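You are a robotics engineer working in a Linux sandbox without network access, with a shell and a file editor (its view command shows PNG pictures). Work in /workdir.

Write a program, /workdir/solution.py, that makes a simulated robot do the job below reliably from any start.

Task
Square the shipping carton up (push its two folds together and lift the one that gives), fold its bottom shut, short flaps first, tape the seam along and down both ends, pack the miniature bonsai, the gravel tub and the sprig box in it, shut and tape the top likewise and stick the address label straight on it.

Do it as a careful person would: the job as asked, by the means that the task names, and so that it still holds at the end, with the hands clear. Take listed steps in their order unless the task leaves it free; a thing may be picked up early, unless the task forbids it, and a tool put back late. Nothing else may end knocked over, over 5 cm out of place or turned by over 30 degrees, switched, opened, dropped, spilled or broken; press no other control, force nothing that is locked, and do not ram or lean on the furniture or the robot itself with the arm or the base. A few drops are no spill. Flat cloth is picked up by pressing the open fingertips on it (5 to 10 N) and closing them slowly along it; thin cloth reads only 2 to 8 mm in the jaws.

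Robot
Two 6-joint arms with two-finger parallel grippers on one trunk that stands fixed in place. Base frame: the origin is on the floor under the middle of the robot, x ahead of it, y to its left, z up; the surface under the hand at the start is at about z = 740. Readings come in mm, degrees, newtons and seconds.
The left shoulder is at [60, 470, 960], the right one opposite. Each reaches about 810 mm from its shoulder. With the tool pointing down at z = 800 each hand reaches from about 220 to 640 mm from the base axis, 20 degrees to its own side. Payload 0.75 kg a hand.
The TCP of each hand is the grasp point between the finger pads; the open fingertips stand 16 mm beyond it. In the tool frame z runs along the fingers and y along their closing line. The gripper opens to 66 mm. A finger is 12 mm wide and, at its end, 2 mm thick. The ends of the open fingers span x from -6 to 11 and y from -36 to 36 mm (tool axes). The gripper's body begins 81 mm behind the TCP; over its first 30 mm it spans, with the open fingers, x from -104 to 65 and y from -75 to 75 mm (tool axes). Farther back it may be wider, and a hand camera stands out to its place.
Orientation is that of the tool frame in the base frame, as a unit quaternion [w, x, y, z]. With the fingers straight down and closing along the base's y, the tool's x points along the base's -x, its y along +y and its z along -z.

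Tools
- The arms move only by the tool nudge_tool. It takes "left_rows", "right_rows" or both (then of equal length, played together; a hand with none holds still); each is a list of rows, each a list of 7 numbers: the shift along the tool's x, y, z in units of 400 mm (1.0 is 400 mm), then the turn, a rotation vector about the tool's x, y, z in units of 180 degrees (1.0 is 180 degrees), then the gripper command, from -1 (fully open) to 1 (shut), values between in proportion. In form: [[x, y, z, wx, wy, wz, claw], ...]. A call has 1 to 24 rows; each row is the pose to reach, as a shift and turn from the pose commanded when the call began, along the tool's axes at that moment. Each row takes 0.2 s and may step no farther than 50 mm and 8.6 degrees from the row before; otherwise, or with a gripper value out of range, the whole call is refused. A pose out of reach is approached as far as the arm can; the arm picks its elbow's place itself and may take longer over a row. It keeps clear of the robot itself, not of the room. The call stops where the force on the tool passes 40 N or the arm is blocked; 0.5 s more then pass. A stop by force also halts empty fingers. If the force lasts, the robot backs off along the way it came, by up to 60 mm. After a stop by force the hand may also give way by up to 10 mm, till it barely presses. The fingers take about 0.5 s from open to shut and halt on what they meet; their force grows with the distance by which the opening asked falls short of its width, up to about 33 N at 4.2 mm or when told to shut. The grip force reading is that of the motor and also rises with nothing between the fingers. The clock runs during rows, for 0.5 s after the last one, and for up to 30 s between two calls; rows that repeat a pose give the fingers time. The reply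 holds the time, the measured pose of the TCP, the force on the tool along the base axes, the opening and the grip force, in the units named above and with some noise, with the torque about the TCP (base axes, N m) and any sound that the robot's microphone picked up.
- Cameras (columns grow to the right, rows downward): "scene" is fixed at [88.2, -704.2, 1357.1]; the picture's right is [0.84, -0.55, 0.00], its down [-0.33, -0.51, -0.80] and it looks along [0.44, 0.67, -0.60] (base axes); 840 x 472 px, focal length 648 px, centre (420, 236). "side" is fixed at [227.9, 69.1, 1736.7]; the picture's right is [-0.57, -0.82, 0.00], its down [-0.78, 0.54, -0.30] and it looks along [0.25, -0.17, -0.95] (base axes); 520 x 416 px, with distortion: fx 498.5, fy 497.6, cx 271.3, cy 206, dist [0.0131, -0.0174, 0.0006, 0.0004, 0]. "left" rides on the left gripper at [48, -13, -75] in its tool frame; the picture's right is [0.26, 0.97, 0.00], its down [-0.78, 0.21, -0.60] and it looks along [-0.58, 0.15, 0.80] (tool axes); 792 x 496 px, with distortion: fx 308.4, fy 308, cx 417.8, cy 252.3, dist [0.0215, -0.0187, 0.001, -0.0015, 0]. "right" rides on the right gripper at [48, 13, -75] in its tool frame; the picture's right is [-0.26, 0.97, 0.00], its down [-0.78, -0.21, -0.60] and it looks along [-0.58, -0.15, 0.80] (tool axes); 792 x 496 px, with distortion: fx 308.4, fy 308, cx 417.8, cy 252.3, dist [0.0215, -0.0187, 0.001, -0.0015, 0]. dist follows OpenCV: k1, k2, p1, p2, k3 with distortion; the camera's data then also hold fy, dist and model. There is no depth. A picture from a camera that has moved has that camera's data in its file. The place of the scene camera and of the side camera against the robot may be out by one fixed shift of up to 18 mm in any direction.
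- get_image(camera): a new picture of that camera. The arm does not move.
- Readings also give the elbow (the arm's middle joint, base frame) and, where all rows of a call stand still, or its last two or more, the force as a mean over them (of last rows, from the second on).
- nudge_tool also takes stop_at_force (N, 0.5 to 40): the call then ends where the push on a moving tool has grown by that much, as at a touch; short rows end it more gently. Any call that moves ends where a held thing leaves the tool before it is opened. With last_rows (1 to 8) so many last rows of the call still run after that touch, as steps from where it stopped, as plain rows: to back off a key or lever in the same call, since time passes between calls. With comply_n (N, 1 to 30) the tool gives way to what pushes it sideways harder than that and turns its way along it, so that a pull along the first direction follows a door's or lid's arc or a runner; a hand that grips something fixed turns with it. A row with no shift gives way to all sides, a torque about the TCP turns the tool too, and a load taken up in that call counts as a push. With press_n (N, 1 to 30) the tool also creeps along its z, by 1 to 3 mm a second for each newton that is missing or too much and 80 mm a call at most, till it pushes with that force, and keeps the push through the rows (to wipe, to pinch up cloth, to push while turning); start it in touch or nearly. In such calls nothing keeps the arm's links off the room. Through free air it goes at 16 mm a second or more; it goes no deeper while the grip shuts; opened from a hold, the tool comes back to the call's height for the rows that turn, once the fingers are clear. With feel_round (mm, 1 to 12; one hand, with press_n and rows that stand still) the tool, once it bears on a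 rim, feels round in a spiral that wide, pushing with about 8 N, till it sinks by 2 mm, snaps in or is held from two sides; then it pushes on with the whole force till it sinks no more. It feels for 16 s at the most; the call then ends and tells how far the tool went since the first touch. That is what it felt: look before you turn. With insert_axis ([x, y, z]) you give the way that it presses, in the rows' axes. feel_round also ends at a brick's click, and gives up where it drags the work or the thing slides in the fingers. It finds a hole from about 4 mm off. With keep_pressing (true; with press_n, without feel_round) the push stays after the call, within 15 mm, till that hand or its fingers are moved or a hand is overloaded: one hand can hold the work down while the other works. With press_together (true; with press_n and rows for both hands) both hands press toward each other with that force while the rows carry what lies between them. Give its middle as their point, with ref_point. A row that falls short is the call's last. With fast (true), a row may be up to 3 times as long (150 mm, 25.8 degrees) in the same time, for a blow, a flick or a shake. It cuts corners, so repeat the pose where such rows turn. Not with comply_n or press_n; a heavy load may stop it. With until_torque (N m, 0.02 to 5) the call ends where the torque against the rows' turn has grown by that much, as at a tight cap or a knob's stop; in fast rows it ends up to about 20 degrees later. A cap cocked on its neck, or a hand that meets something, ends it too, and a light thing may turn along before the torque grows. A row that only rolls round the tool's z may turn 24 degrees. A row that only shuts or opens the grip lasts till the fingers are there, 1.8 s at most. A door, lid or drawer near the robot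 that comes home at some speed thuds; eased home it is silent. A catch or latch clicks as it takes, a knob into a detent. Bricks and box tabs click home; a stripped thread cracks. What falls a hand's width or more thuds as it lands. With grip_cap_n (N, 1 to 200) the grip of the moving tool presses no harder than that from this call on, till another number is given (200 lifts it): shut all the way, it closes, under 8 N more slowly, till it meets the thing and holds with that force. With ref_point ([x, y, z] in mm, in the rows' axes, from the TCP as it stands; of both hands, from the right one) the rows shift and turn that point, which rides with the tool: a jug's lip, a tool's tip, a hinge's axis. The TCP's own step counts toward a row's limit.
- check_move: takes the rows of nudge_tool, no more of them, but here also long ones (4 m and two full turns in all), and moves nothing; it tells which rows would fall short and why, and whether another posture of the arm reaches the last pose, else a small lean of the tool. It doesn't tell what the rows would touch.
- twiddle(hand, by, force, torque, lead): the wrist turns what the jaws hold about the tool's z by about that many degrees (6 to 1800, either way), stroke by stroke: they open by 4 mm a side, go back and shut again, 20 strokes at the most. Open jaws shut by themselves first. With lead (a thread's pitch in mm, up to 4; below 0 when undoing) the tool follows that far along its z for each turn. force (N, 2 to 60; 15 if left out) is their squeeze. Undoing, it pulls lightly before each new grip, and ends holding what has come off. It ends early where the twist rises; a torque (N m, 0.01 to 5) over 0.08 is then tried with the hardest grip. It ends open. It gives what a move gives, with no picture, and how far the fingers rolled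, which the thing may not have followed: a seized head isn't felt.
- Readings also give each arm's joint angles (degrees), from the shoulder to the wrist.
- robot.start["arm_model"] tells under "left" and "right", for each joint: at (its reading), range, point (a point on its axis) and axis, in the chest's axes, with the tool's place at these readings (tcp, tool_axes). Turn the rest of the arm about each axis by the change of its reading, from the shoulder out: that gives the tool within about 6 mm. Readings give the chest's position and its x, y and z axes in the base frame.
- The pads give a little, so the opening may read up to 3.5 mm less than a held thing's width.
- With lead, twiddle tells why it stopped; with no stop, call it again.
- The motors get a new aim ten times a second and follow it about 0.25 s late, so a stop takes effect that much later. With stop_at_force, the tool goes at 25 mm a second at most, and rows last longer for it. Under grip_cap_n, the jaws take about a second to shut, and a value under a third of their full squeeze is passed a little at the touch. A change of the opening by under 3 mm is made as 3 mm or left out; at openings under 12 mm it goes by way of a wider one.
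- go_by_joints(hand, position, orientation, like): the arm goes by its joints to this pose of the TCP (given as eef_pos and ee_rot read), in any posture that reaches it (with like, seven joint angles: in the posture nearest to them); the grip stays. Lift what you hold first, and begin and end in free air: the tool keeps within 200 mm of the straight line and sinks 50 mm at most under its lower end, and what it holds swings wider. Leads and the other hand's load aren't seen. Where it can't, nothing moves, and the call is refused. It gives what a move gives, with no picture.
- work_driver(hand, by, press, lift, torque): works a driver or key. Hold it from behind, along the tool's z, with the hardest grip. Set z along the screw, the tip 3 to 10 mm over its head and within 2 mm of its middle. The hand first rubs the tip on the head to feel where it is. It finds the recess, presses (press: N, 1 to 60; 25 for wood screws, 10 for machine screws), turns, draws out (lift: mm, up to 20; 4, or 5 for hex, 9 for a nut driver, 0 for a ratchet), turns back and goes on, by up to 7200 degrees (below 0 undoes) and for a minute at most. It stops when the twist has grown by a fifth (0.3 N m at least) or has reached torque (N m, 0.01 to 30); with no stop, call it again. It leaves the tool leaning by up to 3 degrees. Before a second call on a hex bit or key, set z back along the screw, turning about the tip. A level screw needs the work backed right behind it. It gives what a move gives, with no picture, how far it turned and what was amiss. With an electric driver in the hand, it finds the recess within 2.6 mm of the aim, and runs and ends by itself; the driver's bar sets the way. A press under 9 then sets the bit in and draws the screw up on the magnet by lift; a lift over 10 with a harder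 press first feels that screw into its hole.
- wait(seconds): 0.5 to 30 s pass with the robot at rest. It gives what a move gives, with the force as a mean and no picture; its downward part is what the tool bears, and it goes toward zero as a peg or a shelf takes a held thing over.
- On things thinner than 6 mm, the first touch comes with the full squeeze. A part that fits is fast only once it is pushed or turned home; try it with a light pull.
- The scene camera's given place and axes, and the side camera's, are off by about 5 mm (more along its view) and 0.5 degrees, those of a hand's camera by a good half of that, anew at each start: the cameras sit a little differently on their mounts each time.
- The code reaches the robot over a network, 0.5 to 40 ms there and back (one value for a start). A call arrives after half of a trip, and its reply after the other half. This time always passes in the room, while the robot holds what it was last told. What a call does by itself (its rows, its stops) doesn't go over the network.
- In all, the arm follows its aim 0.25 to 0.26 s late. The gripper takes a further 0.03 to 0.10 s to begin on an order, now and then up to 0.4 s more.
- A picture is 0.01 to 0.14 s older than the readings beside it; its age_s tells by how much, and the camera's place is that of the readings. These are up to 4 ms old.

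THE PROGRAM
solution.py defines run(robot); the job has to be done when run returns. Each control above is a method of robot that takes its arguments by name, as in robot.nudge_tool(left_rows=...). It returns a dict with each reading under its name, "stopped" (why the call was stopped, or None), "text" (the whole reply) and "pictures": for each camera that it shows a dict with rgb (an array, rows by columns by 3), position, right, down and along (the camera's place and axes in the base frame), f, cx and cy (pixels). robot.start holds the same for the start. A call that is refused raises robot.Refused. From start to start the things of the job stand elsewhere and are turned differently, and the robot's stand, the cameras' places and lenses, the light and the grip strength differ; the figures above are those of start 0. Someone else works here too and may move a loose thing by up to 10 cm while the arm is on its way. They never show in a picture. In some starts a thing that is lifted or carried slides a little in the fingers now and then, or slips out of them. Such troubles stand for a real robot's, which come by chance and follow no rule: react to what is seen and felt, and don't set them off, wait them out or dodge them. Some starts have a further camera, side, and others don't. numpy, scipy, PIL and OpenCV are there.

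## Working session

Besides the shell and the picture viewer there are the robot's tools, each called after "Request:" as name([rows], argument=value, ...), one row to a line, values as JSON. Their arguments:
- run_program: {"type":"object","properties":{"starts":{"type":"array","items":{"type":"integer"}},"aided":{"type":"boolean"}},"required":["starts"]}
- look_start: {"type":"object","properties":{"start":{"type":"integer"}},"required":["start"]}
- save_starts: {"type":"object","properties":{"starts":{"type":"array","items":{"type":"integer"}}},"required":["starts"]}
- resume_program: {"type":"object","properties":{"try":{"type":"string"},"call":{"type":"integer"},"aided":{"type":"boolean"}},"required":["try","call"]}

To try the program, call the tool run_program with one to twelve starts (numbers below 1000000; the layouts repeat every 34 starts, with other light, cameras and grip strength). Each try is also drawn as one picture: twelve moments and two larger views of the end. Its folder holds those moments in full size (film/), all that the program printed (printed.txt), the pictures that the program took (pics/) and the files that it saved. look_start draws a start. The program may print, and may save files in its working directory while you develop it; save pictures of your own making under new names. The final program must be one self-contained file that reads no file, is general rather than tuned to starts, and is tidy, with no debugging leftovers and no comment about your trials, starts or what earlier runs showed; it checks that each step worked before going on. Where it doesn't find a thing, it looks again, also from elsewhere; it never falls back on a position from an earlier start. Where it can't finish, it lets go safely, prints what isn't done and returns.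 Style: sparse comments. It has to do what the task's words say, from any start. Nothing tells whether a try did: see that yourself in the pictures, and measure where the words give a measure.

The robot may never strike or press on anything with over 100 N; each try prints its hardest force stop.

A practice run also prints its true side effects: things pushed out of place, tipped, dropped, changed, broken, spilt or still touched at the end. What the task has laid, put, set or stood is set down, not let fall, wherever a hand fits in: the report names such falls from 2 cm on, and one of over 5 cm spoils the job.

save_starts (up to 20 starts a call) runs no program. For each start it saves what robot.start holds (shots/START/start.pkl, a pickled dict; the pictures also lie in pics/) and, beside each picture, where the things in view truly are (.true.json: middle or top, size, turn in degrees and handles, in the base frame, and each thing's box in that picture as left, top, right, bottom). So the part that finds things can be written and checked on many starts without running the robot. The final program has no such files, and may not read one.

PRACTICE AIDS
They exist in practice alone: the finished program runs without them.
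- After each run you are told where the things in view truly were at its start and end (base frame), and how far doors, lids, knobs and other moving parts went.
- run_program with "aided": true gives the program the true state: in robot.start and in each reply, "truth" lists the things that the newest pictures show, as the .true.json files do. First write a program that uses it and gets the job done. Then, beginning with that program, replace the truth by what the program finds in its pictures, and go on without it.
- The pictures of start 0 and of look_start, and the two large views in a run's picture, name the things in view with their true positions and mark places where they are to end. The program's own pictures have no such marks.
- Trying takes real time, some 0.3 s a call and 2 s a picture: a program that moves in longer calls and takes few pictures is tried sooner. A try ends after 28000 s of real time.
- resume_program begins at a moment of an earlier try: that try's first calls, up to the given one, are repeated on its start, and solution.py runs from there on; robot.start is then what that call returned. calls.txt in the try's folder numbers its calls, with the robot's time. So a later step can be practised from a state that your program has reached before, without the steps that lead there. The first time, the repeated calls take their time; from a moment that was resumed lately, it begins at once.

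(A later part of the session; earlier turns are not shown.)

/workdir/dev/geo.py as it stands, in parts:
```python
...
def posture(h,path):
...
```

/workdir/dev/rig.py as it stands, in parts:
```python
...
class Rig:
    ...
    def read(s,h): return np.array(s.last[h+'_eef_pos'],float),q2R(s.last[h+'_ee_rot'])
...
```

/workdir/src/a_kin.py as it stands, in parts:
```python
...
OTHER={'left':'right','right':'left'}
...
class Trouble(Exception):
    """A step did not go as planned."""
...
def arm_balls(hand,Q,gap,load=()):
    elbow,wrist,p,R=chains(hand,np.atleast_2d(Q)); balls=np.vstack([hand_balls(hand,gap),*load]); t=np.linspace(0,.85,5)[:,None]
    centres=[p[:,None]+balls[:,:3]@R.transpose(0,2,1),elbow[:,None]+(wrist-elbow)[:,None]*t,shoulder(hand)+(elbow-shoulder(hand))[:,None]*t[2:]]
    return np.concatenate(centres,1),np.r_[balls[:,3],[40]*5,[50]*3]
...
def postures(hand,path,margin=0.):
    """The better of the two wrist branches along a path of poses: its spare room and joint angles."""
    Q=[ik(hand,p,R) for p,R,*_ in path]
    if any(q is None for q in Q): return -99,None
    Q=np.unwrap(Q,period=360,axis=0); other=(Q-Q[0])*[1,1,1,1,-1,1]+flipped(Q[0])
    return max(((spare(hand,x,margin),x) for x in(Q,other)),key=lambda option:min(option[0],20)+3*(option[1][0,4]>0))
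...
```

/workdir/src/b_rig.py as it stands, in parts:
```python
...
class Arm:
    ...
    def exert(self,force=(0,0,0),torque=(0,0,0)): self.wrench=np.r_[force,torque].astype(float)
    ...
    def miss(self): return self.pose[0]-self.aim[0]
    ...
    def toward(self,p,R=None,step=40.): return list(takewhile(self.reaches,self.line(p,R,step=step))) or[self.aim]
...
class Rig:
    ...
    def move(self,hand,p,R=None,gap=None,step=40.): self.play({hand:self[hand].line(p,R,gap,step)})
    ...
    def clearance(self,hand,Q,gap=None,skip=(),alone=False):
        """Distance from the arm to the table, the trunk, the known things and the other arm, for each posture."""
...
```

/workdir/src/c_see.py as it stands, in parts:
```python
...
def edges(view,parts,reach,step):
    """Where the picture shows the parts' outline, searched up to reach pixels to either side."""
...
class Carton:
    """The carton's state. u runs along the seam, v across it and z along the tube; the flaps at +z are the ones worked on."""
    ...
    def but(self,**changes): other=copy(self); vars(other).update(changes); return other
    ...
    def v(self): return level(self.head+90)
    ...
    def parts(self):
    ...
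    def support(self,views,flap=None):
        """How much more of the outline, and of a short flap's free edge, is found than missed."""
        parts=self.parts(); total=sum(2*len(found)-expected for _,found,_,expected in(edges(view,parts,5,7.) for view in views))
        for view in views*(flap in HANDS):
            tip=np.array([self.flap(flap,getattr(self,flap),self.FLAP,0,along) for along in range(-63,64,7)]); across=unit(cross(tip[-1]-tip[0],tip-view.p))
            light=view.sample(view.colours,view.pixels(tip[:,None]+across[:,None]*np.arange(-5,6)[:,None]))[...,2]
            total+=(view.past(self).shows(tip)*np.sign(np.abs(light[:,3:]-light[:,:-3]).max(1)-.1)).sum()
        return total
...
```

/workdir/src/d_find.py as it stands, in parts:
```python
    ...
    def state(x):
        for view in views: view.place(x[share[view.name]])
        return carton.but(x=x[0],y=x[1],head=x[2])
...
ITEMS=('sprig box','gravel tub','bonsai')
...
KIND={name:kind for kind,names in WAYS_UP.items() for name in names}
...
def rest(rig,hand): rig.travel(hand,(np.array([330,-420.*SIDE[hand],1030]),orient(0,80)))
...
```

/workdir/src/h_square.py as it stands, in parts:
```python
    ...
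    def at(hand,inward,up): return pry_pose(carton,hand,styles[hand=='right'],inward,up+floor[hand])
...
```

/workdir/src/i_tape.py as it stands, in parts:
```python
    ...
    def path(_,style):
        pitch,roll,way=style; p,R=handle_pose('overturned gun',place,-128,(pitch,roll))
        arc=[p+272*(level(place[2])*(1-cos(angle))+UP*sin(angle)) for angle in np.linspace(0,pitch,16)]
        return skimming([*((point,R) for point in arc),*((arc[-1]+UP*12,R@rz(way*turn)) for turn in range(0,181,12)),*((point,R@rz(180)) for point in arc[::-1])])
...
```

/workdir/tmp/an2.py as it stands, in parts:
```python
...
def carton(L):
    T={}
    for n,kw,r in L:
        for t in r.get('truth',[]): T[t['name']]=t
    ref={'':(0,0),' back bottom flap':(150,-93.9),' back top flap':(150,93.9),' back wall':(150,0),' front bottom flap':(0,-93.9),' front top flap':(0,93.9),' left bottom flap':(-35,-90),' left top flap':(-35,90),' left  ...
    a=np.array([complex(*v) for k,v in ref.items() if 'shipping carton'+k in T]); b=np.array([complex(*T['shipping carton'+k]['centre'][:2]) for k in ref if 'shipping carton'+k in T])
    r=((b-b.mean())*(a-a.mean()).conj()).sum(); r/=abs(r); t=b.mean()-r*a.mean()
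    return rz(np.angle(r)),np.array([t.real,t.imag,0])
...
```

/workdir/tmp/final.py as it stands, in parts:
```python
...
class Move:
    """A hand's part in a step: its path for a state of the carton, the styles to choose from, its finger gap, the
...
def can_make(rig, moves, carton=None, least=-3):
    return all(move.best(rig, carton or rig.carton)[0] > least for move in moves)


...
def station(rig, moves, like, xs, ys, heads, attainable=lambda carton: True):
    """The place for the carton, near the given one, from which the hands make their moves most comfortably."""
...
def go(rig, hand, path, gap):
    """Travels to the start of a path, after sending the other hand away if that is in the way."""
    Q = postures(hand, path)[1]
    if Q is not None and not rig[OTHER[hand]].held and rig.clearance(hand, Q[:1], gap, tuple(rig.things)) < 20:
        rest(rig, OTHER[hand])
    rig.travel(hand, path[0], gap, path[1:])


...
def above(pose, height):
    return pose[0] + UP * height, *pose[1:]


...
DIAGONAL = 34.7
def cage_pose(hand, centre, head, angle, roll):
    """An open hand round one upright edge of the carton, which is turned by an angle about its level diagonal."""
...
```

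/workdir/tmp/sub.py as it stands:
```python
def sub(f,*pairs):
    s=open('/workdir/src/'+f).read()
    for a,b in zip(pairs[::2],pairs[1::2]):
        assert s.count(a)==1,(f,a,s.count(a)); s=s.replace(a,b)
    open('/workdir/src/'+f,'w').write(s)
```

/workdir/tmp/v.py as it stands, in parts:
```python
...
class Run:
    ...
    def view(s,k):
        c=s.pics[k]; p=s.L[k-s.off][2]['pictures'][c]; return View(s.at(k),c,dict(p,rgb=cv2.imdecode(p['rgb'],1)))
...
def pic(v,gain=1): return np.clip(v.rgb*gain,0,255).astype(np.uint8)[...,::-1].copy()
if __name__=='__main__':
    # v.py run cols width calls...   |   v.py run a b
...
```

View /workdir/tmp/m.png

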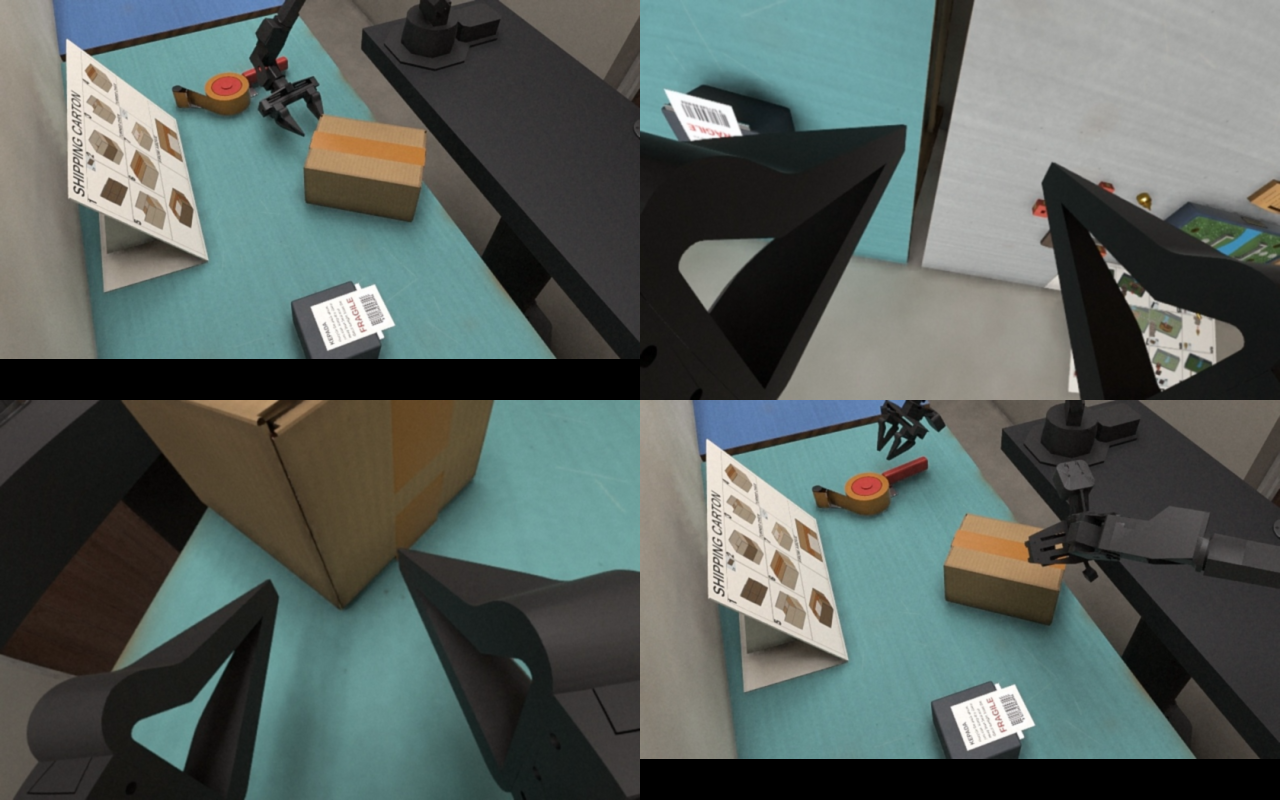

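```bash
cd /workdir && ./out 119_start99 '.' 150 | awk '/== 6/,/== 7/' | grep -v hold | cut -c1-140 | sed -n '1,40p'
```

```text
== 6 tape the bottom #354
354 station <435,-165,-50.0 s90.0 87,85,40,40> 1.1 -1.5,2,10,10,4.6,10
358 track 3 <438,-163,-49.4 s88.9 87,85,40,40> 96 0.4 |T 442,-162 y-49 t90 kb40 kt1 fb40 lb88 lw89 rb88
366 pinch 2.6
375 track 3 <436,-164,-50.1 s88.9 87,85,41,40> 98 0.4 |T 439,-163 y-50 t90 kb40 kt1 fb41 lb88 lw89 rb88
386 track 3 <436,-164,-49.9 s88.7 87,85,41,40> 94 0.6 |T 439,-163 y-50 t90 kb40 kt1 fb41 lb88 lw89 rb88
409 track 3 <439,-161,-51.3 s88.4 90,90,90,90> 92 0.6 |T 442,-160 y-51 t90 kb90 kt4 fb90 lb90 lw88 rb90
413 gun 585,-517,4.4 50,6 |T 588,-515,769 y4 t0
421 opening 23
423 grip -41,-18.8,0.4,35,-0.1,0.5
427 142,12,141,0,0 rol 151,-2.2,86 grip -41,-18.6,0.9,35,-0.1,0.7 trim 0,0,0 rips 0 
433 142,12,141,0,0 rol 140,-0.5,14.1 grip -41,-17.9,0.5,35,0,0.8 trim 0,0,0 rips 0 
439 126,12,141,-8,0 rol 123,-3.7,11.9 grip -42,-16.1,0,35,-0.1,-4.2 trim 0,0.4,-2.6 rips 1 
447 126,44,131,-8,0 rol 122,-0.9,43 grip -42,-15.7,0,35,-0.2,-5.9 trim 0,2.7,0.1 rips 3 
460 99,78,124,0,0 rol 107,-1.2,71 grip -42,-16.1,0.4,36,-0.1,-4.3 trim 1.9,-1.7,-1.3 rips 3 
463 99,69,124,0,-2 rol 102,-0.6,67 grip -42,-16.2,0,36,-0.2,-4 trim 1,-1.3,0 rips 3 
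465 99,69,124,0,-4 rol 100,-0.2,67 grip -42,-16.8,0.5,35,-0.1,-2.5 trim 0.7,-0.7,0 rips 3 
467 99,69,124,0,-6 rol 98,1.7,68 grip -43,-17.7,0.8,35,-0.1,0.2 trim 0.1,-0.4,0 rips 3 
469 99,69,124,0,-8 rol 97,2,68 grip -43,-18.8,1.1,34,-0.1,2.2 trim 0.5,-0.8,0 rips 4 
473 88,69,121,0,-8 rol 86,-2.5,68 grip -43,-19.1,1.8,35,-0.1,3.2 trim 0.6,0.8,0 rips 5 
502 -10,69,91,0,-8 rol -25,-1.9,68 grip -42,-20,3.7,36,-0.1,4.4 trim 4.5,3.6,0 rips 11 
516 -70,69,67,0,-8 rol -64,-1.4,67 grip -41,-18.5,1.6,35,-0.1,-1 trim -2.4,4.9,0 rips 13 
522 -91,69,58,0,-8 rol -85,1.8,68 grip -40,-17.4,-0.4,34,0,-4.5 trim -3.1,4.6,0 rips 14 
540 -134,44,33,0,0 rol -137,0.2,40 grip -42,-19.8,1.5,35,-0.2,0.3 trim 4.1,3,5.6 rips 15 
543 -126,44,33,2,0 rol -123,-2.7,49 grip -42,-19.7,1.8,35,-0.1,0.2 trim 0,4.7,6.1 rips 15 
545 -126,44,33,4,0 rol -122,-2.7,49 grip -43,-20,2,35,-0.2,1 trim 0,5.7,4.8 rips 15 
547 -126,44,33,6,0 rol -121,-0.5,46 grip -44,-21,2.5,35,-0.1,2.4 trim 0,6,3.9 rips 15 
549 -126,44,33,8,0 rol -118,2.6,40 grip -46,-23,4.3,34,-0.1,5.7 trim 0,6.7,3.8 rips 16 
554 -126,32,32,8,0 rol -120,-2.1,28 grip -45,-23,5.4,35,-0.1,6.4 trim 0,7.2,5.3 rips 16 
560 -126,12,32,8,0 rol -119,-5.4,12.2 grip -46,-23,4.4,37,-0.1,6.7 trim 0,7.4,3.3 rips 17 
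568 -126,12,56,7,0 rol -124,-6.6,14.5 grip -43,-22,3.7,38,-0.1,7.3 trim 0,8,6.7 rips 17 snap
576 track 3 <444,-160,-46.8 s89.1 90,90,90,90> 98 1.3 |T 446,-159 y-46 t90 kb90 fb90 lb90 lw88 rb90
578 track 4 <443,-161,-46.3 s88.4 90,90,35,91> 95 0.4 |T 446,-159 y-46 t90 kb90 fb90 ft1 lb90 lw88 rb90
580 track 5 <442,-161,-46.3 s88.2 90,90,35,90> 88 0.3 |T 446,-159 y-46 t90 kb90 fb90 lb90 lw88 rb90
tape:1476 lay_tape:1307
598 gun back 3.2,2.1,-0.1 |T 592,-513,769 y4 t0
613 review <442,-161,-46.4 s87.9 95,95,76,95> 93 |T 446,-159 y-46 t90 kb90 fb90 ft1 lb90 lw88 rb90
613 station <435,-165,-50.0 s90.0 90,90,90,90> 1.1 -1.5,2,10,10,10,4.6,10
618 track 3 <443,-161,-46.6 s88.2 90,90,90,90> 96 0.5 |T 446,-159 y-46 t90 kb90 fb90 ft1 lb90 lw88 rb90
623 0 l:1.3,0.1,3.3 r:-0.8,0.2,0.2 |T 446,-158 y-47 t90 kb90 fb90 ft1 lb90 lw88 rb90
```

```bash
cd /workdir && ./out 119_start92 '.' 150 | awk '/== 6/,/== 7/' | grep -v hold | cut -c1-140 | sed -n '1,36p'
```

```text
== 6 tape the bottom #412
423 track 3 <393,-178,-49.7 s88.5 87,85,40,40> 93 0.5 |T 393,-180 y-50 t90 kb39 fb40 lb88 lw88 rb88
443 track 3 <392,-176,-47.8 s88.0 90,90,90,90> 89 0.7 |T 392,-178 y-48 t90 kb90 kt2 fb90 ft1 lb90 lw88 rb90
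448 gun 506,-478,-2.3 50,-12 |T 507,-479,769 y-2 t0
455 opening 24
457 grip -43,-17.1,-0.3,34,0.1,0.1
461 142,12,141,0,0 rol 152,-3,87 grip -42,-16.9,0.8,34,0,0 trim 0,0,0 rips 0 
468 142,12,141,0,0 rol 141,-1.2,9.9 grip -43,-16,0.4,34,0.1,-0.5 trim 0,0,0 rips 0 
474 126,12,141,-8,0 rol 122,-5.2,13.4 grip -42,-14.6,0,34,-0.1,-4.9 trim 0,3.2,2.1 rips 1 
482 126,44,131,-8,0 rol 121,1.8,43 grip -43,-14.1,0,34,-0.1,-6.5 trim 0,3.9,3 rips 3 
495 99,78,124,0,0 rol 105,-1.7,72 grip -43,-14.7,0.8,35,-0.2,-4.6 trim 0.2,0.4,3.8 rips 3 
498 99,69,124,0,-2 rol 98,-1.2,66 grip -44,-15.4,0.8,35,-0.2,-2.6 trim 0.6,0.9,0 rips 4 
502 88,69,121,0,-8 rol 83,4.2,67 grip -43,-18.2,0.5,33,0,4.4 trim -0.5,1.5,0 rips 5 
531 -10,69,91,0,-8 rol -28,0.1,67 grip -43,-19.4,0.2,33,0,6.5 trim 1.7,3,0 rips 11 
545 -70,69,67,0,-8 rol -51,-5.5,67 grip -41,-16.1,-0.7,33,0,-3.6 trim -6.7,5.3,0 rips 12 
551 -91,69,58,0,-8 rol -87,-1.9,67 grip -40,-16.1,-0.4,34,-0.2,-5.9 trim -8,2.3,0 rips 14 
569 -134,44,33,0,0 rol -138,2.4,32 grip -43,-18.5,0.7,34,-0.1,0.2 trim 1.2,4.7,8 rips 15 
572 -126,44,33,2,0 rol -124,-2.9,42 grip -43,-18.9,1.1,34,0,1.1 trim 0,6.7,8 rips 15 
574 -126,44,33,4,0 rol -122,-1.9,44 grip -44,-19.4,1.8,34,-0.1,1.5 trim 0,7.6,8 rips 15 
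576 -126,44,33,6,0 rol -117,-1.5,44 grip -44,-19.8,2.1,34,-0.1,2.3 trim 0,8,8 rips 15 
578 -126,44,33,8,0 rol -112,-1.1,42 grip -45,-20,3.1,34,0,3.8 trim 0,8,8 rips 15 
589 -134,38,33,0,0 rol -147,2.1,27 grip -46,-20,3.4,34,-0.1,3.8 trim 1.5,4.1,7.8 rips 15 
592 -126,38,33,2,0 rol -122,-3.3,41 grip -46,-21,3.4,34,0,3.7 trim 0,6.1,8 rips 15 
594 -126,38,33,4,0 rol -112,-0.9,41 grip -46,-21,3.7,34,0,3.6 trim 0,6.6,8 rips 15 
Trouble in the step "tape the bottom": the tape did not take
tape:1476 lay_tape:1300
612 gun back 2.2,-4.6,1.7 |T 509,-484,769 y-1 t0
627 review <411,-172,-37.5 s87.9 95,95,90,86> 93 |T 412,-174 y-37 t90 kb90 fb90 ft1 lb90 lw88 rb90
632 found bonsai 553,307,0 85 553,311,0.5 75 0.5,0.5,2.5 |T 554,312,783 y-49 t0
632 not found bonsai on its side 493,437,50 16.2 489,423,52 10.4 1.4,0.8,1.1 |T 554,312,783 y-49 t0
632 station <390,-180,-50.0 s90.0 90,90,90,90> 4.8 4.6,10,10,7.3,10,10,10
637 track 3 <411,-173,-37.7 s88.4 90,90,90,90> 97 0.4 |T 412,-174 y-37 t90 fb90 ft1 lb90 lw88 rb90
641 0 l:0.4,-2.1,4.5 r:-0.8,3,0.3 |T 412,-174 y-37 t90 kb90 fb90 ft1 lb90 lw88 rb90
643 3 l:-1.5,-3.7,4.2 r:0,2.2,0.4 |T 405,-176 y-39 t90 kb90 fb90 ft1 lb90 lw88 rb90
645 6 l:-2.9,-4.6,4.2 r:-0.3,1.9,0.3 |T 400,-179 y-42 t90 kb90 fb90 ft1 lb90 lw88 rb90
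647 8 l:-3.6,-5,4.1 r:-0.2,1.9,0.4 |T 396,-180 y-44 t90 kb90 fb90 ft1 lb90 lw88 rb90
```

```bash
cd /workdir && awk '/^class Carton/,0' src/c_see.py; python3 tmp/v.py 119_start99 570 582; python3 tmp/v.py 119_start99 3 520 574 575 576 578 580
```

```text
class Carton:
    """The carton's state. u runs along the seam, v across it and z along the tube; the flaps at +z are the ones worked on."""
    BOARD,FLAP,TOP=3.5,76.3,57.2
    def __init__(self,x,y,head,shear=90.,lying=False,closed_below=False):
        self.x,self.y,self.head,self.shear,self.lying,self.closed_below=x,y,head,shear,lying,closed_below
        self.left=self.right=self.front=self.back=0.
    def but(self,**changes): other=copy(self); vars(other).update(changes); return other
    def toward(self,goal,t): return self.but(**{key:getattr(self,key)*(1-t)+getattr(goal,key)*t for key in('x','y','head','shear')})
    @property
    def d(self): return level(self.head)
    @property
    def v(self): return level(self.head+90)
    @property
    def mid(self): return np.array([self.x,self.y,TABLE+(self.TOP if self.closed_below else 131.5)])
    def at(self,u,v,z):
        """A point from the standing carton's middle, or from the table under the lying carton's lower wall."""
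        return np.array([self.x,self.y,TABLE if self.lying else self.mid[2]])+self.d*u+self.v*v+UP*z
    def wall(self,name):
        """Middle, outward and lengthwise direction, length and hinge height of a wall of the standing carton."""
        slant=level(self.head+self.shear); sign=-1 if name in('left','front') else 1
        if name in('left','right'): middle,out,along,length,hinge=self.d*110,level(self.head+self.shear-90),slant,150,51.8
        else: middle,out,along,length,hinge=slant*75,self.v,self.d,220,55.7
        return self.mid+sign*(middle+out*self.BOARD/2),sign*out,along,length,hinge
    def flap(self,name,angle,radius,off=0.,along=0.):
        middle,out,way,_,hinge=self.wall(name)
        return middle+UP*hinge+radius*(UP*cos(angle)-out*sin(angle))+off*(out*cos(angle)+UP*sin(angle))+way*along
    def parts(self):
        boards=[]
        for name in FLAPS:
            middle,out,along,length,hinge=self.wall(name); width=length-(7 if length<200 else 5)
            boards.append(slab(middle-along*length/2-out*self.BOARD/2-UP*hinge,along*length,UP*2*hinge,out*self.BOARD))
            for up,angle in((UP,getattr(self,name)),(-UP,90*self.closed_below)):
                way,thick=up*cos(angle)-out*sin(angle),(out*cos(angle)+up*sin(angle))*self.BOARD
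                boards.append(slab(middle+up*hinge-along*width/2-thick/2,along*width,way*self.FLAP,thick))
        boards=np.array(boards)
        if self.lying: boards=(boards-self.mid)@spin(self.d*90).T+self.at(75*cos(self.shear),0,self.BOARD+75*sin(self.shear))
        return [('card',board) for board in boards]
    def block(self):
        points=corners(self.parts()); local=(points-points.mean(0))@rz(self.head)
        return block(points.mean(0),self.head,(local.min(0),local.max(0)))
    def marks(self):
        t=np.array(list(product((.08,.36,.64,.92),repeat=2))); boards=[board.mean(0) for _,board in self.but(x=0,y=0,head=0).parts()]
        return [('card',np.vstack([b[0]+t[:,:1]*(b[1]-b[0])+t[:,1:]*(b[3]-b[0]) for b in boards])-UP*TABLE)]
    def fitted(self,views,reaches,spreads):
        def state(x): return self.but(**dict(zip(spreads,x)))
        x,share,doubt=fit(views,lambda x:state(x).parts(),[getattr(self,key) for key in spreads],list(spreads.values()),reaches)
        return state(x),share,max(doubt[0],doubt[1],2*doubt[2])
    def support(self,views,flap=None):
        """How much more of the outline, and of a short flap's free edge, is found than missed."""
        parts=self.parts(); total=sum(2*len(found)-expected for _,found,_,expected in(edges(view,parts,5,7.) for view in views))
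        for view in views*(flap in HANDS):
            tip=np.array([self.flap(flap,getattr(self,flap),self.FLAP,0,along) for along in range(-63,64,7)]); across=unit(cross(tip[-1]-tip[0],tip-view.p))
            light=view.sample(view.colours,view.pixels(tip[:,None]+across[:,None]*np.arange(-5,6)[:,None]))[...,2]
            total+=(view.past(self).shows(tip)*np.sign(np.abs(light[:,3:]-light[:,:-3]).max(1)-.1)).sum()
        return total
    def matched(self,views,loose=(),place=25,shear=3):
        """The state that the views show, the share of its outline confirmed and its uncertainty. Only loose flaps may have moved."""
        spreads={'x':place,'y':place,'head':place/3,'shear':shear}; state=self.fitted(views,(24,12,6),spreads)[0]
        for name in loose:
            change=max((change for change in range(-110,111,5) if -35<getattr(self,name)+change<96),key=lambda change:state.but(**{name:getattr(self,name)+change}).support(views,name)-abs(change)**.5*1.5)
            state=state.but(**{name:getattr(self,name)+change})
        state,share,doubt=state.fitted(views,(8,5,4),{**spreads,**dict.fromkeys(FLAPS*(not self.lying),2)})
        return state.but(**{name:getattr(self,name) for name in FLAPS if name not in loose}),share,doubt
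    def settled(self): return self.but(**dict.fromkeys(FLAPS,90)) if self.front+self.back>140 else self
    def sought(self,views,reach):
        middle=np.array([self.x,self.y]); (x,y,head),_=search(views,self.marks(),middle-reach,middle+reach,self.head+np.arange(-45,46,5),8)
        return self.but(x=x,y=y,head=head)
574s 575l 576r 578l 580l
```

View /workdir/tmp/m.png

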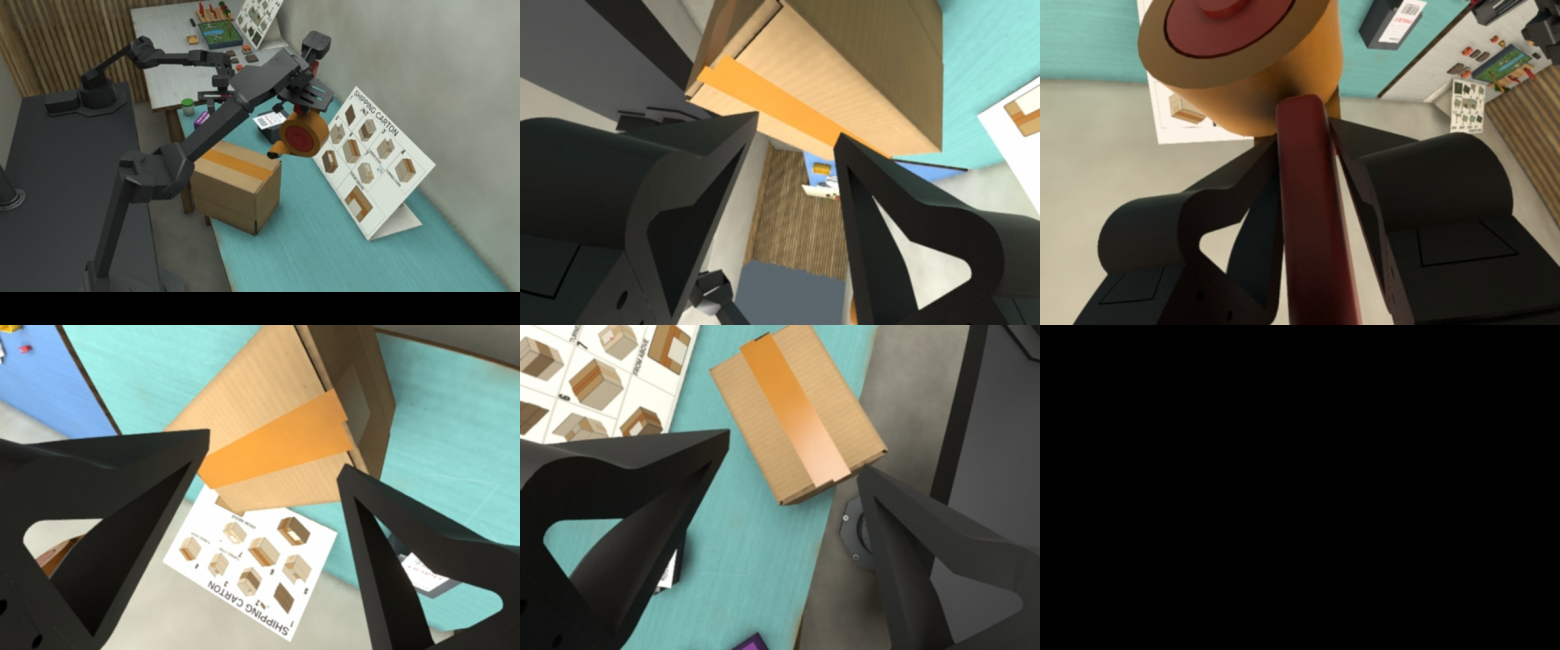

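```bash
cd /workdir && cat tmp/w1.py | head -20; cat > tmp/t1.py <<'E'
exec(open('/workdir/tmp/v.py').read().split("if __name__")[0])
R=Run('119_start99'); vs=[R.view(k) for k in(574,575,576,578,580)]
c=Carton(443,-161,-46.3,88.3).but(left=90,right=90,front=90,back=90)
for a in(90,80,70,55,45,35,25):
    s=c.but(front=a); print(a,[(len(f),e) for _,f,_,e in(edges(v,s.parts(),5,7.) for v in vs)],s.support(vs))
R=Run('119_start73'); ks=[k for k in R.pics if 385<k<=405]; vs=[R.view(k) for k in ks]; print(ks)
c=Carton(379,-173,-49.2,87.3).but(left=90,right=90,front=54,back=54)
for a in(90,80,70,55,45,35,25):
    s=c.but(front=a,back=90); t=c.but(front=a,back=a); print(a,s.support(vs),t.support(vs))
E
python3 tmp/t1.py; awk '/^def edges/,/^def solve/' src/c_see.py
```

```text
exec(open('dev/off.py').read())
import io
def snap(run,step):
    class Un(pickle.Unpickler):
        def persistent_load(s,n): return globals().get(n)
    rig=Rig.__new__(Rig); vars(rig).update(vars(Un(io.BytesIO(pickle.load(open(rundir(run)+'/state.pkl','rb'))[step][1])).load())); return rig
def views_at(run,rig,calls):
    L=pickle.load(open(rundir(run)+'/log.pkl','rb')); out={}
    for i,(n,kw,r) in enumerate(L[:max(calls)+1]):
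        if 'left_eef_pos' in r:
            for a in rig.arms.values(): a.update(r)
        if i in calls:
            for c,p in r['pictures'].items():
                if c!='side': out.setdefault(i,[]).append(View(rig,c,dict(p,rgb=cv2.imdecode(p['rgb'],1))))
    return out
90 [(107, np.int64(114)), (59, np.int64(59)), (0, 0), (121, np.int64(123)), (145, np.int64(151))] 417
80 [(107, np.int64(114)), (59, np.int64(59)), (0, 0), (121, np.int64(123)), (139, np.int64(148))] 408
70 [(107, np.int64(114)), (59, np.int64(59)), (0, 0), (121, np.int64(123)), (165, np.int64(190))] 418
55 [(107, np.int64(114)), (52, np.int64(52)), (0, 0), (124, np.int64(126)), (168, np.int64(197))] 413
45 [(107, np.int64(114)), (51, np.int64(53)), (0, 0), (147, np.int64(149)), (172, np.int64(209))] 429
35 [(107, np.int64(114)), (50, np.int64(50)), (0, 0), (149, np.int64(151)), (172, np.int64(208))] 433
25 [(107, np.int64(114)), (50, np.int64(50)), (0, 0), (149, np.int64(151)), (172, np.int64(208))] 433
[393, 395, 398, 401, 404]
90 307 307
80 340 316
70 352 324
55 444 537
45 373 419
35 328 297
25 274 179
def edges(view,parts,reach,step):
    """Where the picture shows the parts' outline, searched up to reach pixels to either side."""
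    weights,uv,normal,kinds=outline(view,parts,step)
    if not len(uv): return weights,uv,normal,0
    offsets=np.arange(-reach-4,reach+4.1,.5); line=uv[:,None]+normal[:,None]*offsets[:,None]; colours=view.sample(view.colours,line); rgb=view.sample(view.rgb,line)
    inside=np.zeros(line.shape[:2]); dark=colour_is('dark',colours)*np.isin(kinds,('card','solid'))[:,None]
    for kind in set(kinds): inside[kinds==kind]=colour_is(kind,colours[kinds==kind])
    inside*=1-dark; outside=(1-inside)*(1-dark); slope=norm(rgb[:,9:-7]-rgb[:,7:-9],axis=2)
    gate=np.maximum(inside[:,3:-13],inside[:,:-16])*np.minimum(outside[:,13:-3],outside[:,16:])
    peak=np.pad((slope[:,1:-1]>=slope[:,:-2])&(slope[:,1:-1]>=slope[:,2:]),((0,0),(1,1)))
    score=peak*(gate>.4)*(slope>4)*np.sqrt(slope)*gate/(1+(offsets[8:-8]/reach)**2); k=score.argmax(1); found=score.max(1)>0
    before,at,after=(slope[np.arange(len(k)),np.clip(k+i,0,slope.shape[1]-1)] for i in(-1,0,1))
    shift=offsets[8:-8][k]+.25*(before-after)/np.minimum(before-2*at+after,-1e-6)
    vague=(dark.max(1)>.5)|(inside[:,-6:].mean(1)>.5)&~view.over_table(weights@corners(parts))
    return weights[found],(uv+normal*shift[:,None])[found],normal[found],(found|~vague).sum()
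def solve(errors,x,guess,spread,scale,groups=None):
```

```bash
cd /workdir/tmp && cat sub.py && python3 - <<'E'
from sub import sub
sub('f_clear',"""rig[hand].exert(); rig.move(hand,*above(pose,-2))
    if rig[hand].miss[2]>12: raise""","""rig[hand].exert()
    if rig[hand].miss[2]<7: rig.move(hand,*above(pose,-2))
    if rig[hand].miss[2]>22: raise""")
sub('y_run',"""    if rig.carton is None: return
""","""    if any(KIND.get(arm.held) in ITEMS for arm in rig.arms.values()): raise Trouble('an item could not be put back')
    if rig.carton is None: return
""")
sub('h_square',"""    for _ in range(6):
        for may_drag in(False,True):
            goal=station(rig,moves,rig.carton,range(420,556,15),range(-200,-19,15),range(-105,-69,5),partial(first_push,rig,may_drag))
            if can_make(rig,moves,goal): break
        if goal""","""    for _ in range(6):
        goal=rig.carton
        for may_drag in(False,True):
            with suppress(Trouble): goal=station(rig,moves,rig.carton,range(420,556,15),range(-200,-19,15),range(-105,-69,5),partial(first_push,rig,may_drag))
            if can_make(rig,moves,goal): break
        if goal""")
sub('b_rig',"""    def clearance(self,hand,Q,gap=None,skip=(),alone=False):
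        \"\"\"Distance from the arm to the table, the trunk, the known things and the other arm, for each posture.\"\"\"
        arm,other=self[hand],self[OTHER[hand]]; centres""","""    def clearance(self,hand,Q,gap=None,skip=(),alone=False):
        \"\"\"Distance from the arm to the table, the trunk, the known things and the other arm, for each posture.\"\"\"
        arm=self[hand]; centres""","""        if not alone:
            (others,),sizes=arm_balls(other.hand,other.q,other.gap,other.load)
            squares=(centres**2).sum(-1)[...,None]-2*centres@others.T+(others**2).sum(-1)
            gaps.append((np.sqrt(np.maximum(squares,0))-sizes).min(-1)-10)
""","""        if not alone: gaps.append(self[OTHER[hand]].distance(centres)-10)
""","""    def give(self,direction):""","""    def distance(self,points):
        (centres,),radii=arm_balls(self.hand,self.q,self.gap,self.load); squares=(points**2).sum(-1)[...,None]-2*points@centres.T+(centres**2).sum(-1)
        return (np.sqrt(np.maximum(squares,0))-radii).min(-1)
    def give(self,direction):""")
sub('e_plan',"""def go(rig,hand,path,gap):
    \"\"\"Travels to the start of a path, after sending the other hand away if that is in the way.\"\"\"
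    Q=postures(hand,path)[1]
    if Q is not None and not rig[OTHER[hand]].held and rig.clearance(hand,Q[:1],gap,tuple(rig.things))<20: rest(rig,OTHER[hand])
""","""def go(rig,hand,path,gap,first=True):
    \"\"\"Travels to the start of a path. The first hand to do so sends the other away if that is in the way.\"\"\"
    Q=postures(hand,path)[1]; other=rig[OTHER[hand]]
    if first and Q is not None and not other.held:
        centres,radii=arm_balls(hand,Q[0],gap,rig[hand].load)
        if (other.distance(centres)-radii).min()<30: rest(rig,other.hand)
""","go(rig,move.hand,move.path(before,style),move.gap)","go(rig,move.hand,move.path(before,style),move.gap,move is moves[0])")
sub('j_turn',"""    if goal.closed_below==carton.closed_below: return [cage_pose(hand,state.at(0,0,-11),state.head-DIAGONAL,0,roll) for state in(carton.toward(goal,t) for t in np.linspace(0,1,13))]
""","""    if goal.closed_below==carton.closed_below:
        return [cage_pose(hand,state.at(0,0,11 if carton.closed_below else -11),state.head-DIAGONAL,0,roll) for state in(carton.toward(goal,t) for t in np.linspace(0,1,13))]
""","return Move(hand,path,(180,0),56)","return Move(hand,path,[0] if start and start.closed_below or closed else(180,0),56)")
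sub('c_see',"""        for name in loose:
            change=max((change for change in range(-110,111,5) if -35<getattr(self,name)+change<96),key=lambda change:state.but(**{name:getattr(self,name)+change}).support(views,name)-abs(change)**.5*1.5)
""","""        reluctance=1.5+(max(state.support(views),0)/60 if loose and self.front==self.back==90 else 0)
        for name in loose:
            change=max((change for change in range(-110,111,5) if -35<getattr(self,name)+change<96),key=lambda change:state.but(**{name:getattr(self,name)+change}).support(views,name)-abs(change)**.5*reluctance)
""")
E
grep -n "cage_move\|carry_caged" ../src/*.py | cut -c1-220
```

```text
def sub(f,*pairs):
    s=open('/workdir/src/'+f).read()
    for a,b in zip(pairs[::2],pairs[1::2]):
        assert s.count(a)==1,(f,a,s.count(a)); s=s.replace(a,b)
    open('/workdir/src/'+f,'w').write(s)
../src/g_flaps.py:76:    if rig.carton.front>70: return carry_caged(rig,goal)
../src/j_turn.py:16:def cage_move(hand,start=None,goal=None):
../src/j_turn.py:22:def carry_caged(rig,goal):
../src/j_turn.py:24:    carton,*rolls=approach(rig,*(cage_move(hand,goal=goal) for hand in HANDS)); paths={hand:caged_path(carton,goal,hand,roll) for hand,roll in zip(HANDS,rolls)}
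../src/j_turn.py:37:    within_reach(rig,[cage_move(hand,goal=UPRIGHT) for hand in HANDS],taping_place); later=packing_place(rig); rig.turning=True
../src/j_turn.py:38:    carry_caged(rig,station(rig,[*(cage_move(hand,start=rig.carton) for hand in HANDS),*(splay_move(hand,later) for hand in HANDS)],UPRIGHT,range(340,446,15),range(-100,51,15),range(-110,-79,5)))
../src/y_run.py:4:    carrying=[cage_move(hand,start=rig.carton) for hand in HANDS] if rig.carton.front>70 else[carry_move(rig.carton)]
../src/y_run.py:5:    later=LABEL_MOVES if rig.carton.closed_below else[cage_move(hand,goal=UPRIGHT) for hand in HANDS]Traceback (most recent call last):
  File "<stdin>", line 2, in <module>
  File "/workdir/tmp/sub.py", line 2, in sub
    s=open('/workdir/src/'+f).read()
      ~~~~^^^^^^^^^^^^^^^^^^^
FileNotFoundError: [Errno 2] No such file or directory: '/workdir/src/f_clear'
```

```bash
cd /workdir/tmp && sed -i "s#'/workdir/src/'+f#'/workdir/src/'+f.removesuffix('.py')+'.py'#g" sub.py && python3 - <<'E'
from sub import sub
sub('f_clear',"""rig[hand].exert(); rig.move(hand,*above(pose,-2))
    if rig[hand].miss[2]>12: raise""","""rig[hand].exert()
    if rig[hand].miss[2]<7: rig.move(hand,*above(pose,-2))
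    if rig[hand].miss[2]>22: raise""")
sub('y_run',"""    if rig.carton is None: return
""","""    if any(KIND.get(arm.held) in ITEMS for arm in rig.arms.values()): raise Trouble('an item could not be put back')
    if rig.carton is None: return
""")
sub('h_square',"""    for _ in range(6):
        for may_drag in(False,True):
            goal=station(rig,moves,rig.carton,range(420,556,15),range(-200,-19,15),range(-105,-69,5),partial(first_push,rig,may_drag))
            if can_make(rig,moves,goal): break
        if goal""","""    for _ in range(6):
        goal=rig.carton
        for may_drag in(False,True):
            with suppress(Trouble): goal=station(rig,moves,rig.carton,range(420,556,15),range(-200,-19,15),range(-105,-69,5),partial(first_push,rig,may_drag))
            if can_make(rig,moves,goal): break
        if goal""")
sub('b_rig',"""        arm,other=self[hand],self[OTHER[hand]]; centres""","""        arm=self[hand]; centres""","""        if not alone:
            (others,),sizes=arm_balls(other.hand,other.q,other.gap,other.load)
            squares=(centres**2).sum(-1)[...,None]-2*centres@others.T+(others**2).sum(-1)
            gaps.append((np.sqrt(np.maximum(squares,0))-sizes).min(-1)-10)
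""","""        if not alone: gaps.append(self[OTHER[hand]].distance(centres)-10)
""","""    def give(self,direction):""","""    def distance(self,points):
        (centres,),radii=arm_balls(self.hand,self.q,self.gap,self.load); squares=(points**2).sum(-1)[...,None]-2*points@centres.T+(centres**2).sum(-1)
        return (np.sqrt(np.maximum(squares,0))-radii).min(-1)
    def give(self,direction):""")
sub('e_plan',"""def go(rig,hand,path,gap):
    \"\"\"Travels to the start of a path, after sending the other hand away if that is in the way.\"\"\"
    Q=postures(hand,path)[1]
    if Q is not None and not rig[OTHER[hand]].held and rig.clearance(hand,Q[:1],gap,tuple(rig.things))<20: rest(rig,OTHER[hand])
""","""def go(rig,hand,path,gap,first=True):
    \"\"\"Travels to the start of a path. The first hand to do so sends the other away if that is in the way.\"\"\"
    Q=postures(hand,path)[1]; other=rig[OTHER[hand]]
    if first and Q is not None and not other.held:
        centres,radii=arm_balls(hand,Q[0],gap,rig[hand].load)
        if (other.distance(centres)-radii).min()<30: rest(rig,other.hand)
""","go(rig,move.hand,move.path(before,style),move.gap)","go(rig,move.hand,move.path(before,style),move.gap,move is moves[0])")
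sub('j_turn',"""    if goal.closed_below==carton.closed_below: return [cage_pose(hand,state.at(0,0,-11),state.head-DIAGONAL,0,roll) for state in(carton.toward(goal,t) for t in np.linspace(0,1,13))]
""","""    if goal.closed_below==carton.closed_below:
        height,roll=(11,0) if carton.closed_below else(-11,roll)
        return [cage_pose(hand,state.at(0,0,height),state.head-DIAGONAL,0,roll) for state in(carton.toward(goal,t) for t in np.linspace(0,1,13))]
""")
sub('c_see',"""        for name in loose:
            change=max((change for change in range(-110,111,5) if -35<getattr(self,name)+change<96),key=lambda change:state.but(**{name:getattr(self,name)+change}).support(views,name)-abs(change)**.5*1.5)
""","""        reluctance=1.5+(max(state.support(views),0)/60 if loose and self.front==self.back==90 else 0)
        for name in loose:
            change=max((change for change in range(-110,111,5) if -35<getattr(self,name)+change<96),key=lambda change:state.but(**{name:getattr(self,name)+change}).support(views,name)-abs(change)**.5*reluctance)
""")
E
cd .. && ./bd 15 119_start94 14
```

```text
resume 119_start94 call 1202
```

Request:
resume_program(try="119_start94", call=1202, aided=true)

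```text
start 94: the program ran to its end; ended at 1564 s after 105 calls; force stops 0; side effects: none; picture: runs/120_start94/film.png
truly, at the start (base frame, mm): shipping carton middle [536.0, -219.0, 742.0], turned -94.0 degrees; miniature bonsai middle [299.0, -10.0, 783.0], turned 30.0 degrees; shipping carton inside top [486.0, -216.0, 818.0], turned -94.0 degrees; gravel tub middle [360.0, 81.0, 771.0], turned 124.0 degrees; sprig box middle [495.0, -29.0, 757.0], turned -11.0 degrees; address label middle [547.0, 102.0, 815.0], turned -93.0 degrees; shipping carton back bottom flap middle [433.0, -363.0, 751.0], turned to 0.0 degrees (shut 90.0, open 0.0); shipping carton back wall middle [526.0, -369.0, 751.0], turned to 178.0 degrees (shut 90.0, open 0.0); shipping carton front bottom flap middle [442.0, -213.0, 742.0], turned to 0.0 degrees (shut 90.0, open 0.0); label feeder middle [573.0, 101.0, 777.0], turned -93.0 degrees; shipping carton left bottom flap middle [448.0, -179.0, 748.0], turned to 0.0 degrees (shut 90.0, open 0.0); shipping carton left wall middle [538.0, -184.0, 748.0], turned to 2.0 degrees (shut 90.0, open 0.0); shipping carton back top flap middle [620.0, -375.0, 751.0], turned to 0.0 degrees (shut 90.0, open 0.0); red tape gun middle [526.0, -583.0, 769.0], turned 12.0 degrees; shipping carton front top flap middle [630.0, -226.0, 742.0], turned to 0.0 degrees (shut 90.0, open 0.0); shipping carton left top flap middle [628.0, -190.0, 748.0], turned to 0.0 degrees (shut 90.0, open 0.0)
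truly, at the end (base frame, mm): shipping carton middle [439.0, -125.0, 797.0], turned -48.0 degrees; miniature bonsai middle [391.0, -184.0, 788.0], turned 114.0 degrees; shipping carton inside top [382.0, -176.0, 748.0], turned -48.0 degrees; gravel tub middle [435.0, -234.0, 778.0], turned -79.0 degrees; sprig box middle [343.0, -129.0, 765.0], turned -51.0 degrees; address label middle [363.0, -189.0, 855.0], turned -138.0 degrees; shipping carton right top flap middle [432.0, -232.0, 849.0], turned to 90.0 degrees (shut 90.0, open 0.0); shipping carton back top flap middle [354.0, -204.0, 853.0], turned to 90.3 degrees (shut 90.0, open 0.0); shipping carton back wall middle [326.0, -229.0, 797.0], turned to 90.6 degrees (shut 90.0, open 0.0); shipping carton right wall middle [458.0, -260.0, 797.0], turned to 89.4 degrees (shut 90.0, open 0.0); shipping carton front top flap middle [411.0, -150.0, 853.0], turned to 90.2 degrees (shut 90.0, open 0.0); shipping carton left top flap middle [333.0, -122.0, 849.0], turned to 90.0 degrees (shut 90.0, open 0.0); shipping carton back bottom flap middle [354.0, -204.0, 742.0], turned to 90.0 degrees (shut 90.0, open 0.0); red tape gun middle [531.0, -583.0, 769.0], turned 12.0 degrees; shipping carton front bottom flap middle [411.0, -150.0, 742.0], turned to 90.0 degrees (shut 90.0, open 0.0); shipping carton left wall middle [307.0, -95.0, 797.0], turned to 89.4 degrees (shut 90.0, open 0.0)
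truly, parts that move: shipping carton back bottom flap turns from 90 (shut) to 0 (open) degrees: 0 at the start, -6.3 to 90.3 on the way, 90 at the end; shipping carton back wall turns from 90 (shut) to 0 (open) degrees: 178 at the start, 45.3 to 178 on the way, 90.6 at the end; shipping carton front bottom flap turns from 90 (shut) to 0 (open) degrees: 0 at the start, -2.1 to 90.3 on the way, 90 at the end; shipping carton left bottom flap turns from 90 (shut) to 0 (open) degrees: 0 at the start, 0 to 141 on the way, 89.7 at the end; shipping carton left wall turns from 90 (shut) to 0 (open) degrees: 2 at the start, 2 to 134.7 on the way, 89.4 at the end; shipping carton back top flap turns from 90 (shut) to 0 (open) degrees: 0 at the start, -44.6 to 90.3 on the way, 90.3 at the end; shipping carton front top flap turns from 90 (shut) to 0 (open) degrees: 0 at the start, -44.5 to 90.3 on the way, 90.2 at the end; shipping carton left top flap turns from 90 (shut) to 0 (open) degrees: 0 at the start, 0 to 141 on the way, 90 at the end
```

```bash
cd /workdir && ./bd 2 119_start90 2
```

```text
resume 119_start90 call 95
```

Request:
resume_program(try="119_start90", call=95, aided=true)

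```text
start 90: the program ran to its end; ended at 449 s after 217 calls; force stops 0; side effects: none; picture: runs/121_start90/film.png
truly, at the start (base frame, mm): shipping carton middle [357.0, -119.0, 742.0], turned -101.0 degrees; miniature bonsai middle [310.0, 230.0, 783.0], turned -176.0 degrees; shipping carton inside top [308.0, -109.0, 818.0], turned -101.0 degrees; gravel tub middle [318.0, 88.0, 771.0], turned -7.0 degrees; sprig box middle [412.0, 191.0, 757.0], turned -7.0 degrees; address label middle [557.0, 115.0, 815.0], turned -105.0 degrees; shipping carton left bottom flap middle [275.0, -67.0, 748.0], turned to 0.0 degrees (shut 90.0, open 0.0); shipping carton front bottom flap middle [265.0, -101.0, 742.0], turned to 0.0 degrees (shut 90.0, open 0.0); shipping carton left wall middle [363.0, -84.0, 748.0], turned to 2.0 degrees (shut 90.0, open 0.0); shipping carton back bottom flap middle [236.0, -248.0, 751.0], turned to 0.0 degrees (shut 90.0, open 0.0); shipping carton left top flap middle [452.0, -102.0, 748.0], turned to 0.0 degrees (shut 90.0, open 0.0); shipping carton back wall middle [328.0, -266.0, 751.0], turned to 178.0 degrees (shut 90.0, open 0.0); shipping carton front top flap middle [449.0, -137.0, 742.0], turned to 0.0 degrees (shut 90.0, open 0.0); shipping carton right bottom flap middle [233.0, -283.0, 744.0], turned to -0.0 degrees (shut 90.0, open 0.0); shipping carton right wall middle [321.0, -301.0, 744.0], turned to 2.0 degrees (shut 90.0, open 0.0); shipping carton back top flap middle [420.0, -284.0, 751.0], turned to 0.0 degrees (shut 90.0, open 0.0)
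truly, at the end (base frame, mm): shipping carton middle [500.0, -179.0, 742.0], turned -94.0 degrees; miniature bonsai middle [284.0, 312.0, 783.0], turned -166.0 degrees; shipping carton inside top [450.0, -176.0, 819.0], turned -94.0 degrees; gravel tub middle [544.0, 317.0, 771.0], turned 31.0 degrees; sprig box middle [414.0, 313.0, 757.0], turned 7.0 degrees; address label middle [557.0, 115.0, 815.0], turned -105.0 degrees; shipping carton left wall middle [504.0, -118.0, 801.0], turned to 48.5 degrees (shut 90.0, open 0.0); shipping carton left bottom flap middle [414.0, -112.0, 801.0], turned to 0.3 degrees (shut 90.0, open 0.0); shipping carton left top flap middle [594.0, -124.0, 801.0], turned to -0.0 degrees (shut 90.0, open 0.0); shipping carton right wall middle [490.0, -340.0, 799.0], turned to 48.5 degrees (shut 90.0, open 0.0); label feeder middle [582.0, 108.0, 777.0], turned -105.0 degrees; shipping carton front bottom flap middle [406.0, -173.0, 742.0], turned to 0.5 degrees (shut 90.0, open 0.0); shipping carton back wall middle [494.0, -278.0, 858.0], turned to 131.5 degrees (shut 90.0, open 0.0); shipping carton right bottom flap middle [400.0, -334.0, 799.0], turned to 1.3 degrees (shut 90.0, open 0.0); red tape gun middle [399.0, -581.0, 769.0], turned 19.0 degrees; shipping carton right top flap middle [579.0, -346.0, 799.0], turned to 0.1 degrees (shut 90.0, open 0.0)
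truly, parts that move: shipping carton left bottom flap turns from 90 (shut) to 0 (open) degrees: 0 at the start, 0 to 0.4 on the way, 0.3 at the end; shipping carton front bottom flap turns from 90 (shut) to 0 (open) degrees: 0 at the start, -2 to 0.5 on the way, 0.5 at the end; shipping carton left wall turns from 90 (shut) to 0 (open) degrees: 2 at the start, 2 to 98.8 on the way, 48.5 at the end; shipping carton back bottom flap turns from 90 (shut) to 0 (open) degrees: 0 at the start, -2.4 to 0.5 on the way, -1.2 at the end; shipping carton left top flap turns from 90 (shut) to 0 (open) degrees: 0 at the start, 0 to 0 on the way, -0 at the end; shipping carton back wall turns from 90 (shut) to 0 (open) degrees: 178 at the start, 81.2 to 178 on the way, 131.5 at the end; shipping carton front top flap turns from 90 (shut) to 0 (open) degrees: 0 at the start, -0.1 to 0.7 on the way, -0.1 at the end; shipping carton right bottom flap turns from 90 (shut) to 0 (open) degrees: -0 at the start, -0.1 to 3.5 on the way, 1.3 at the end
```

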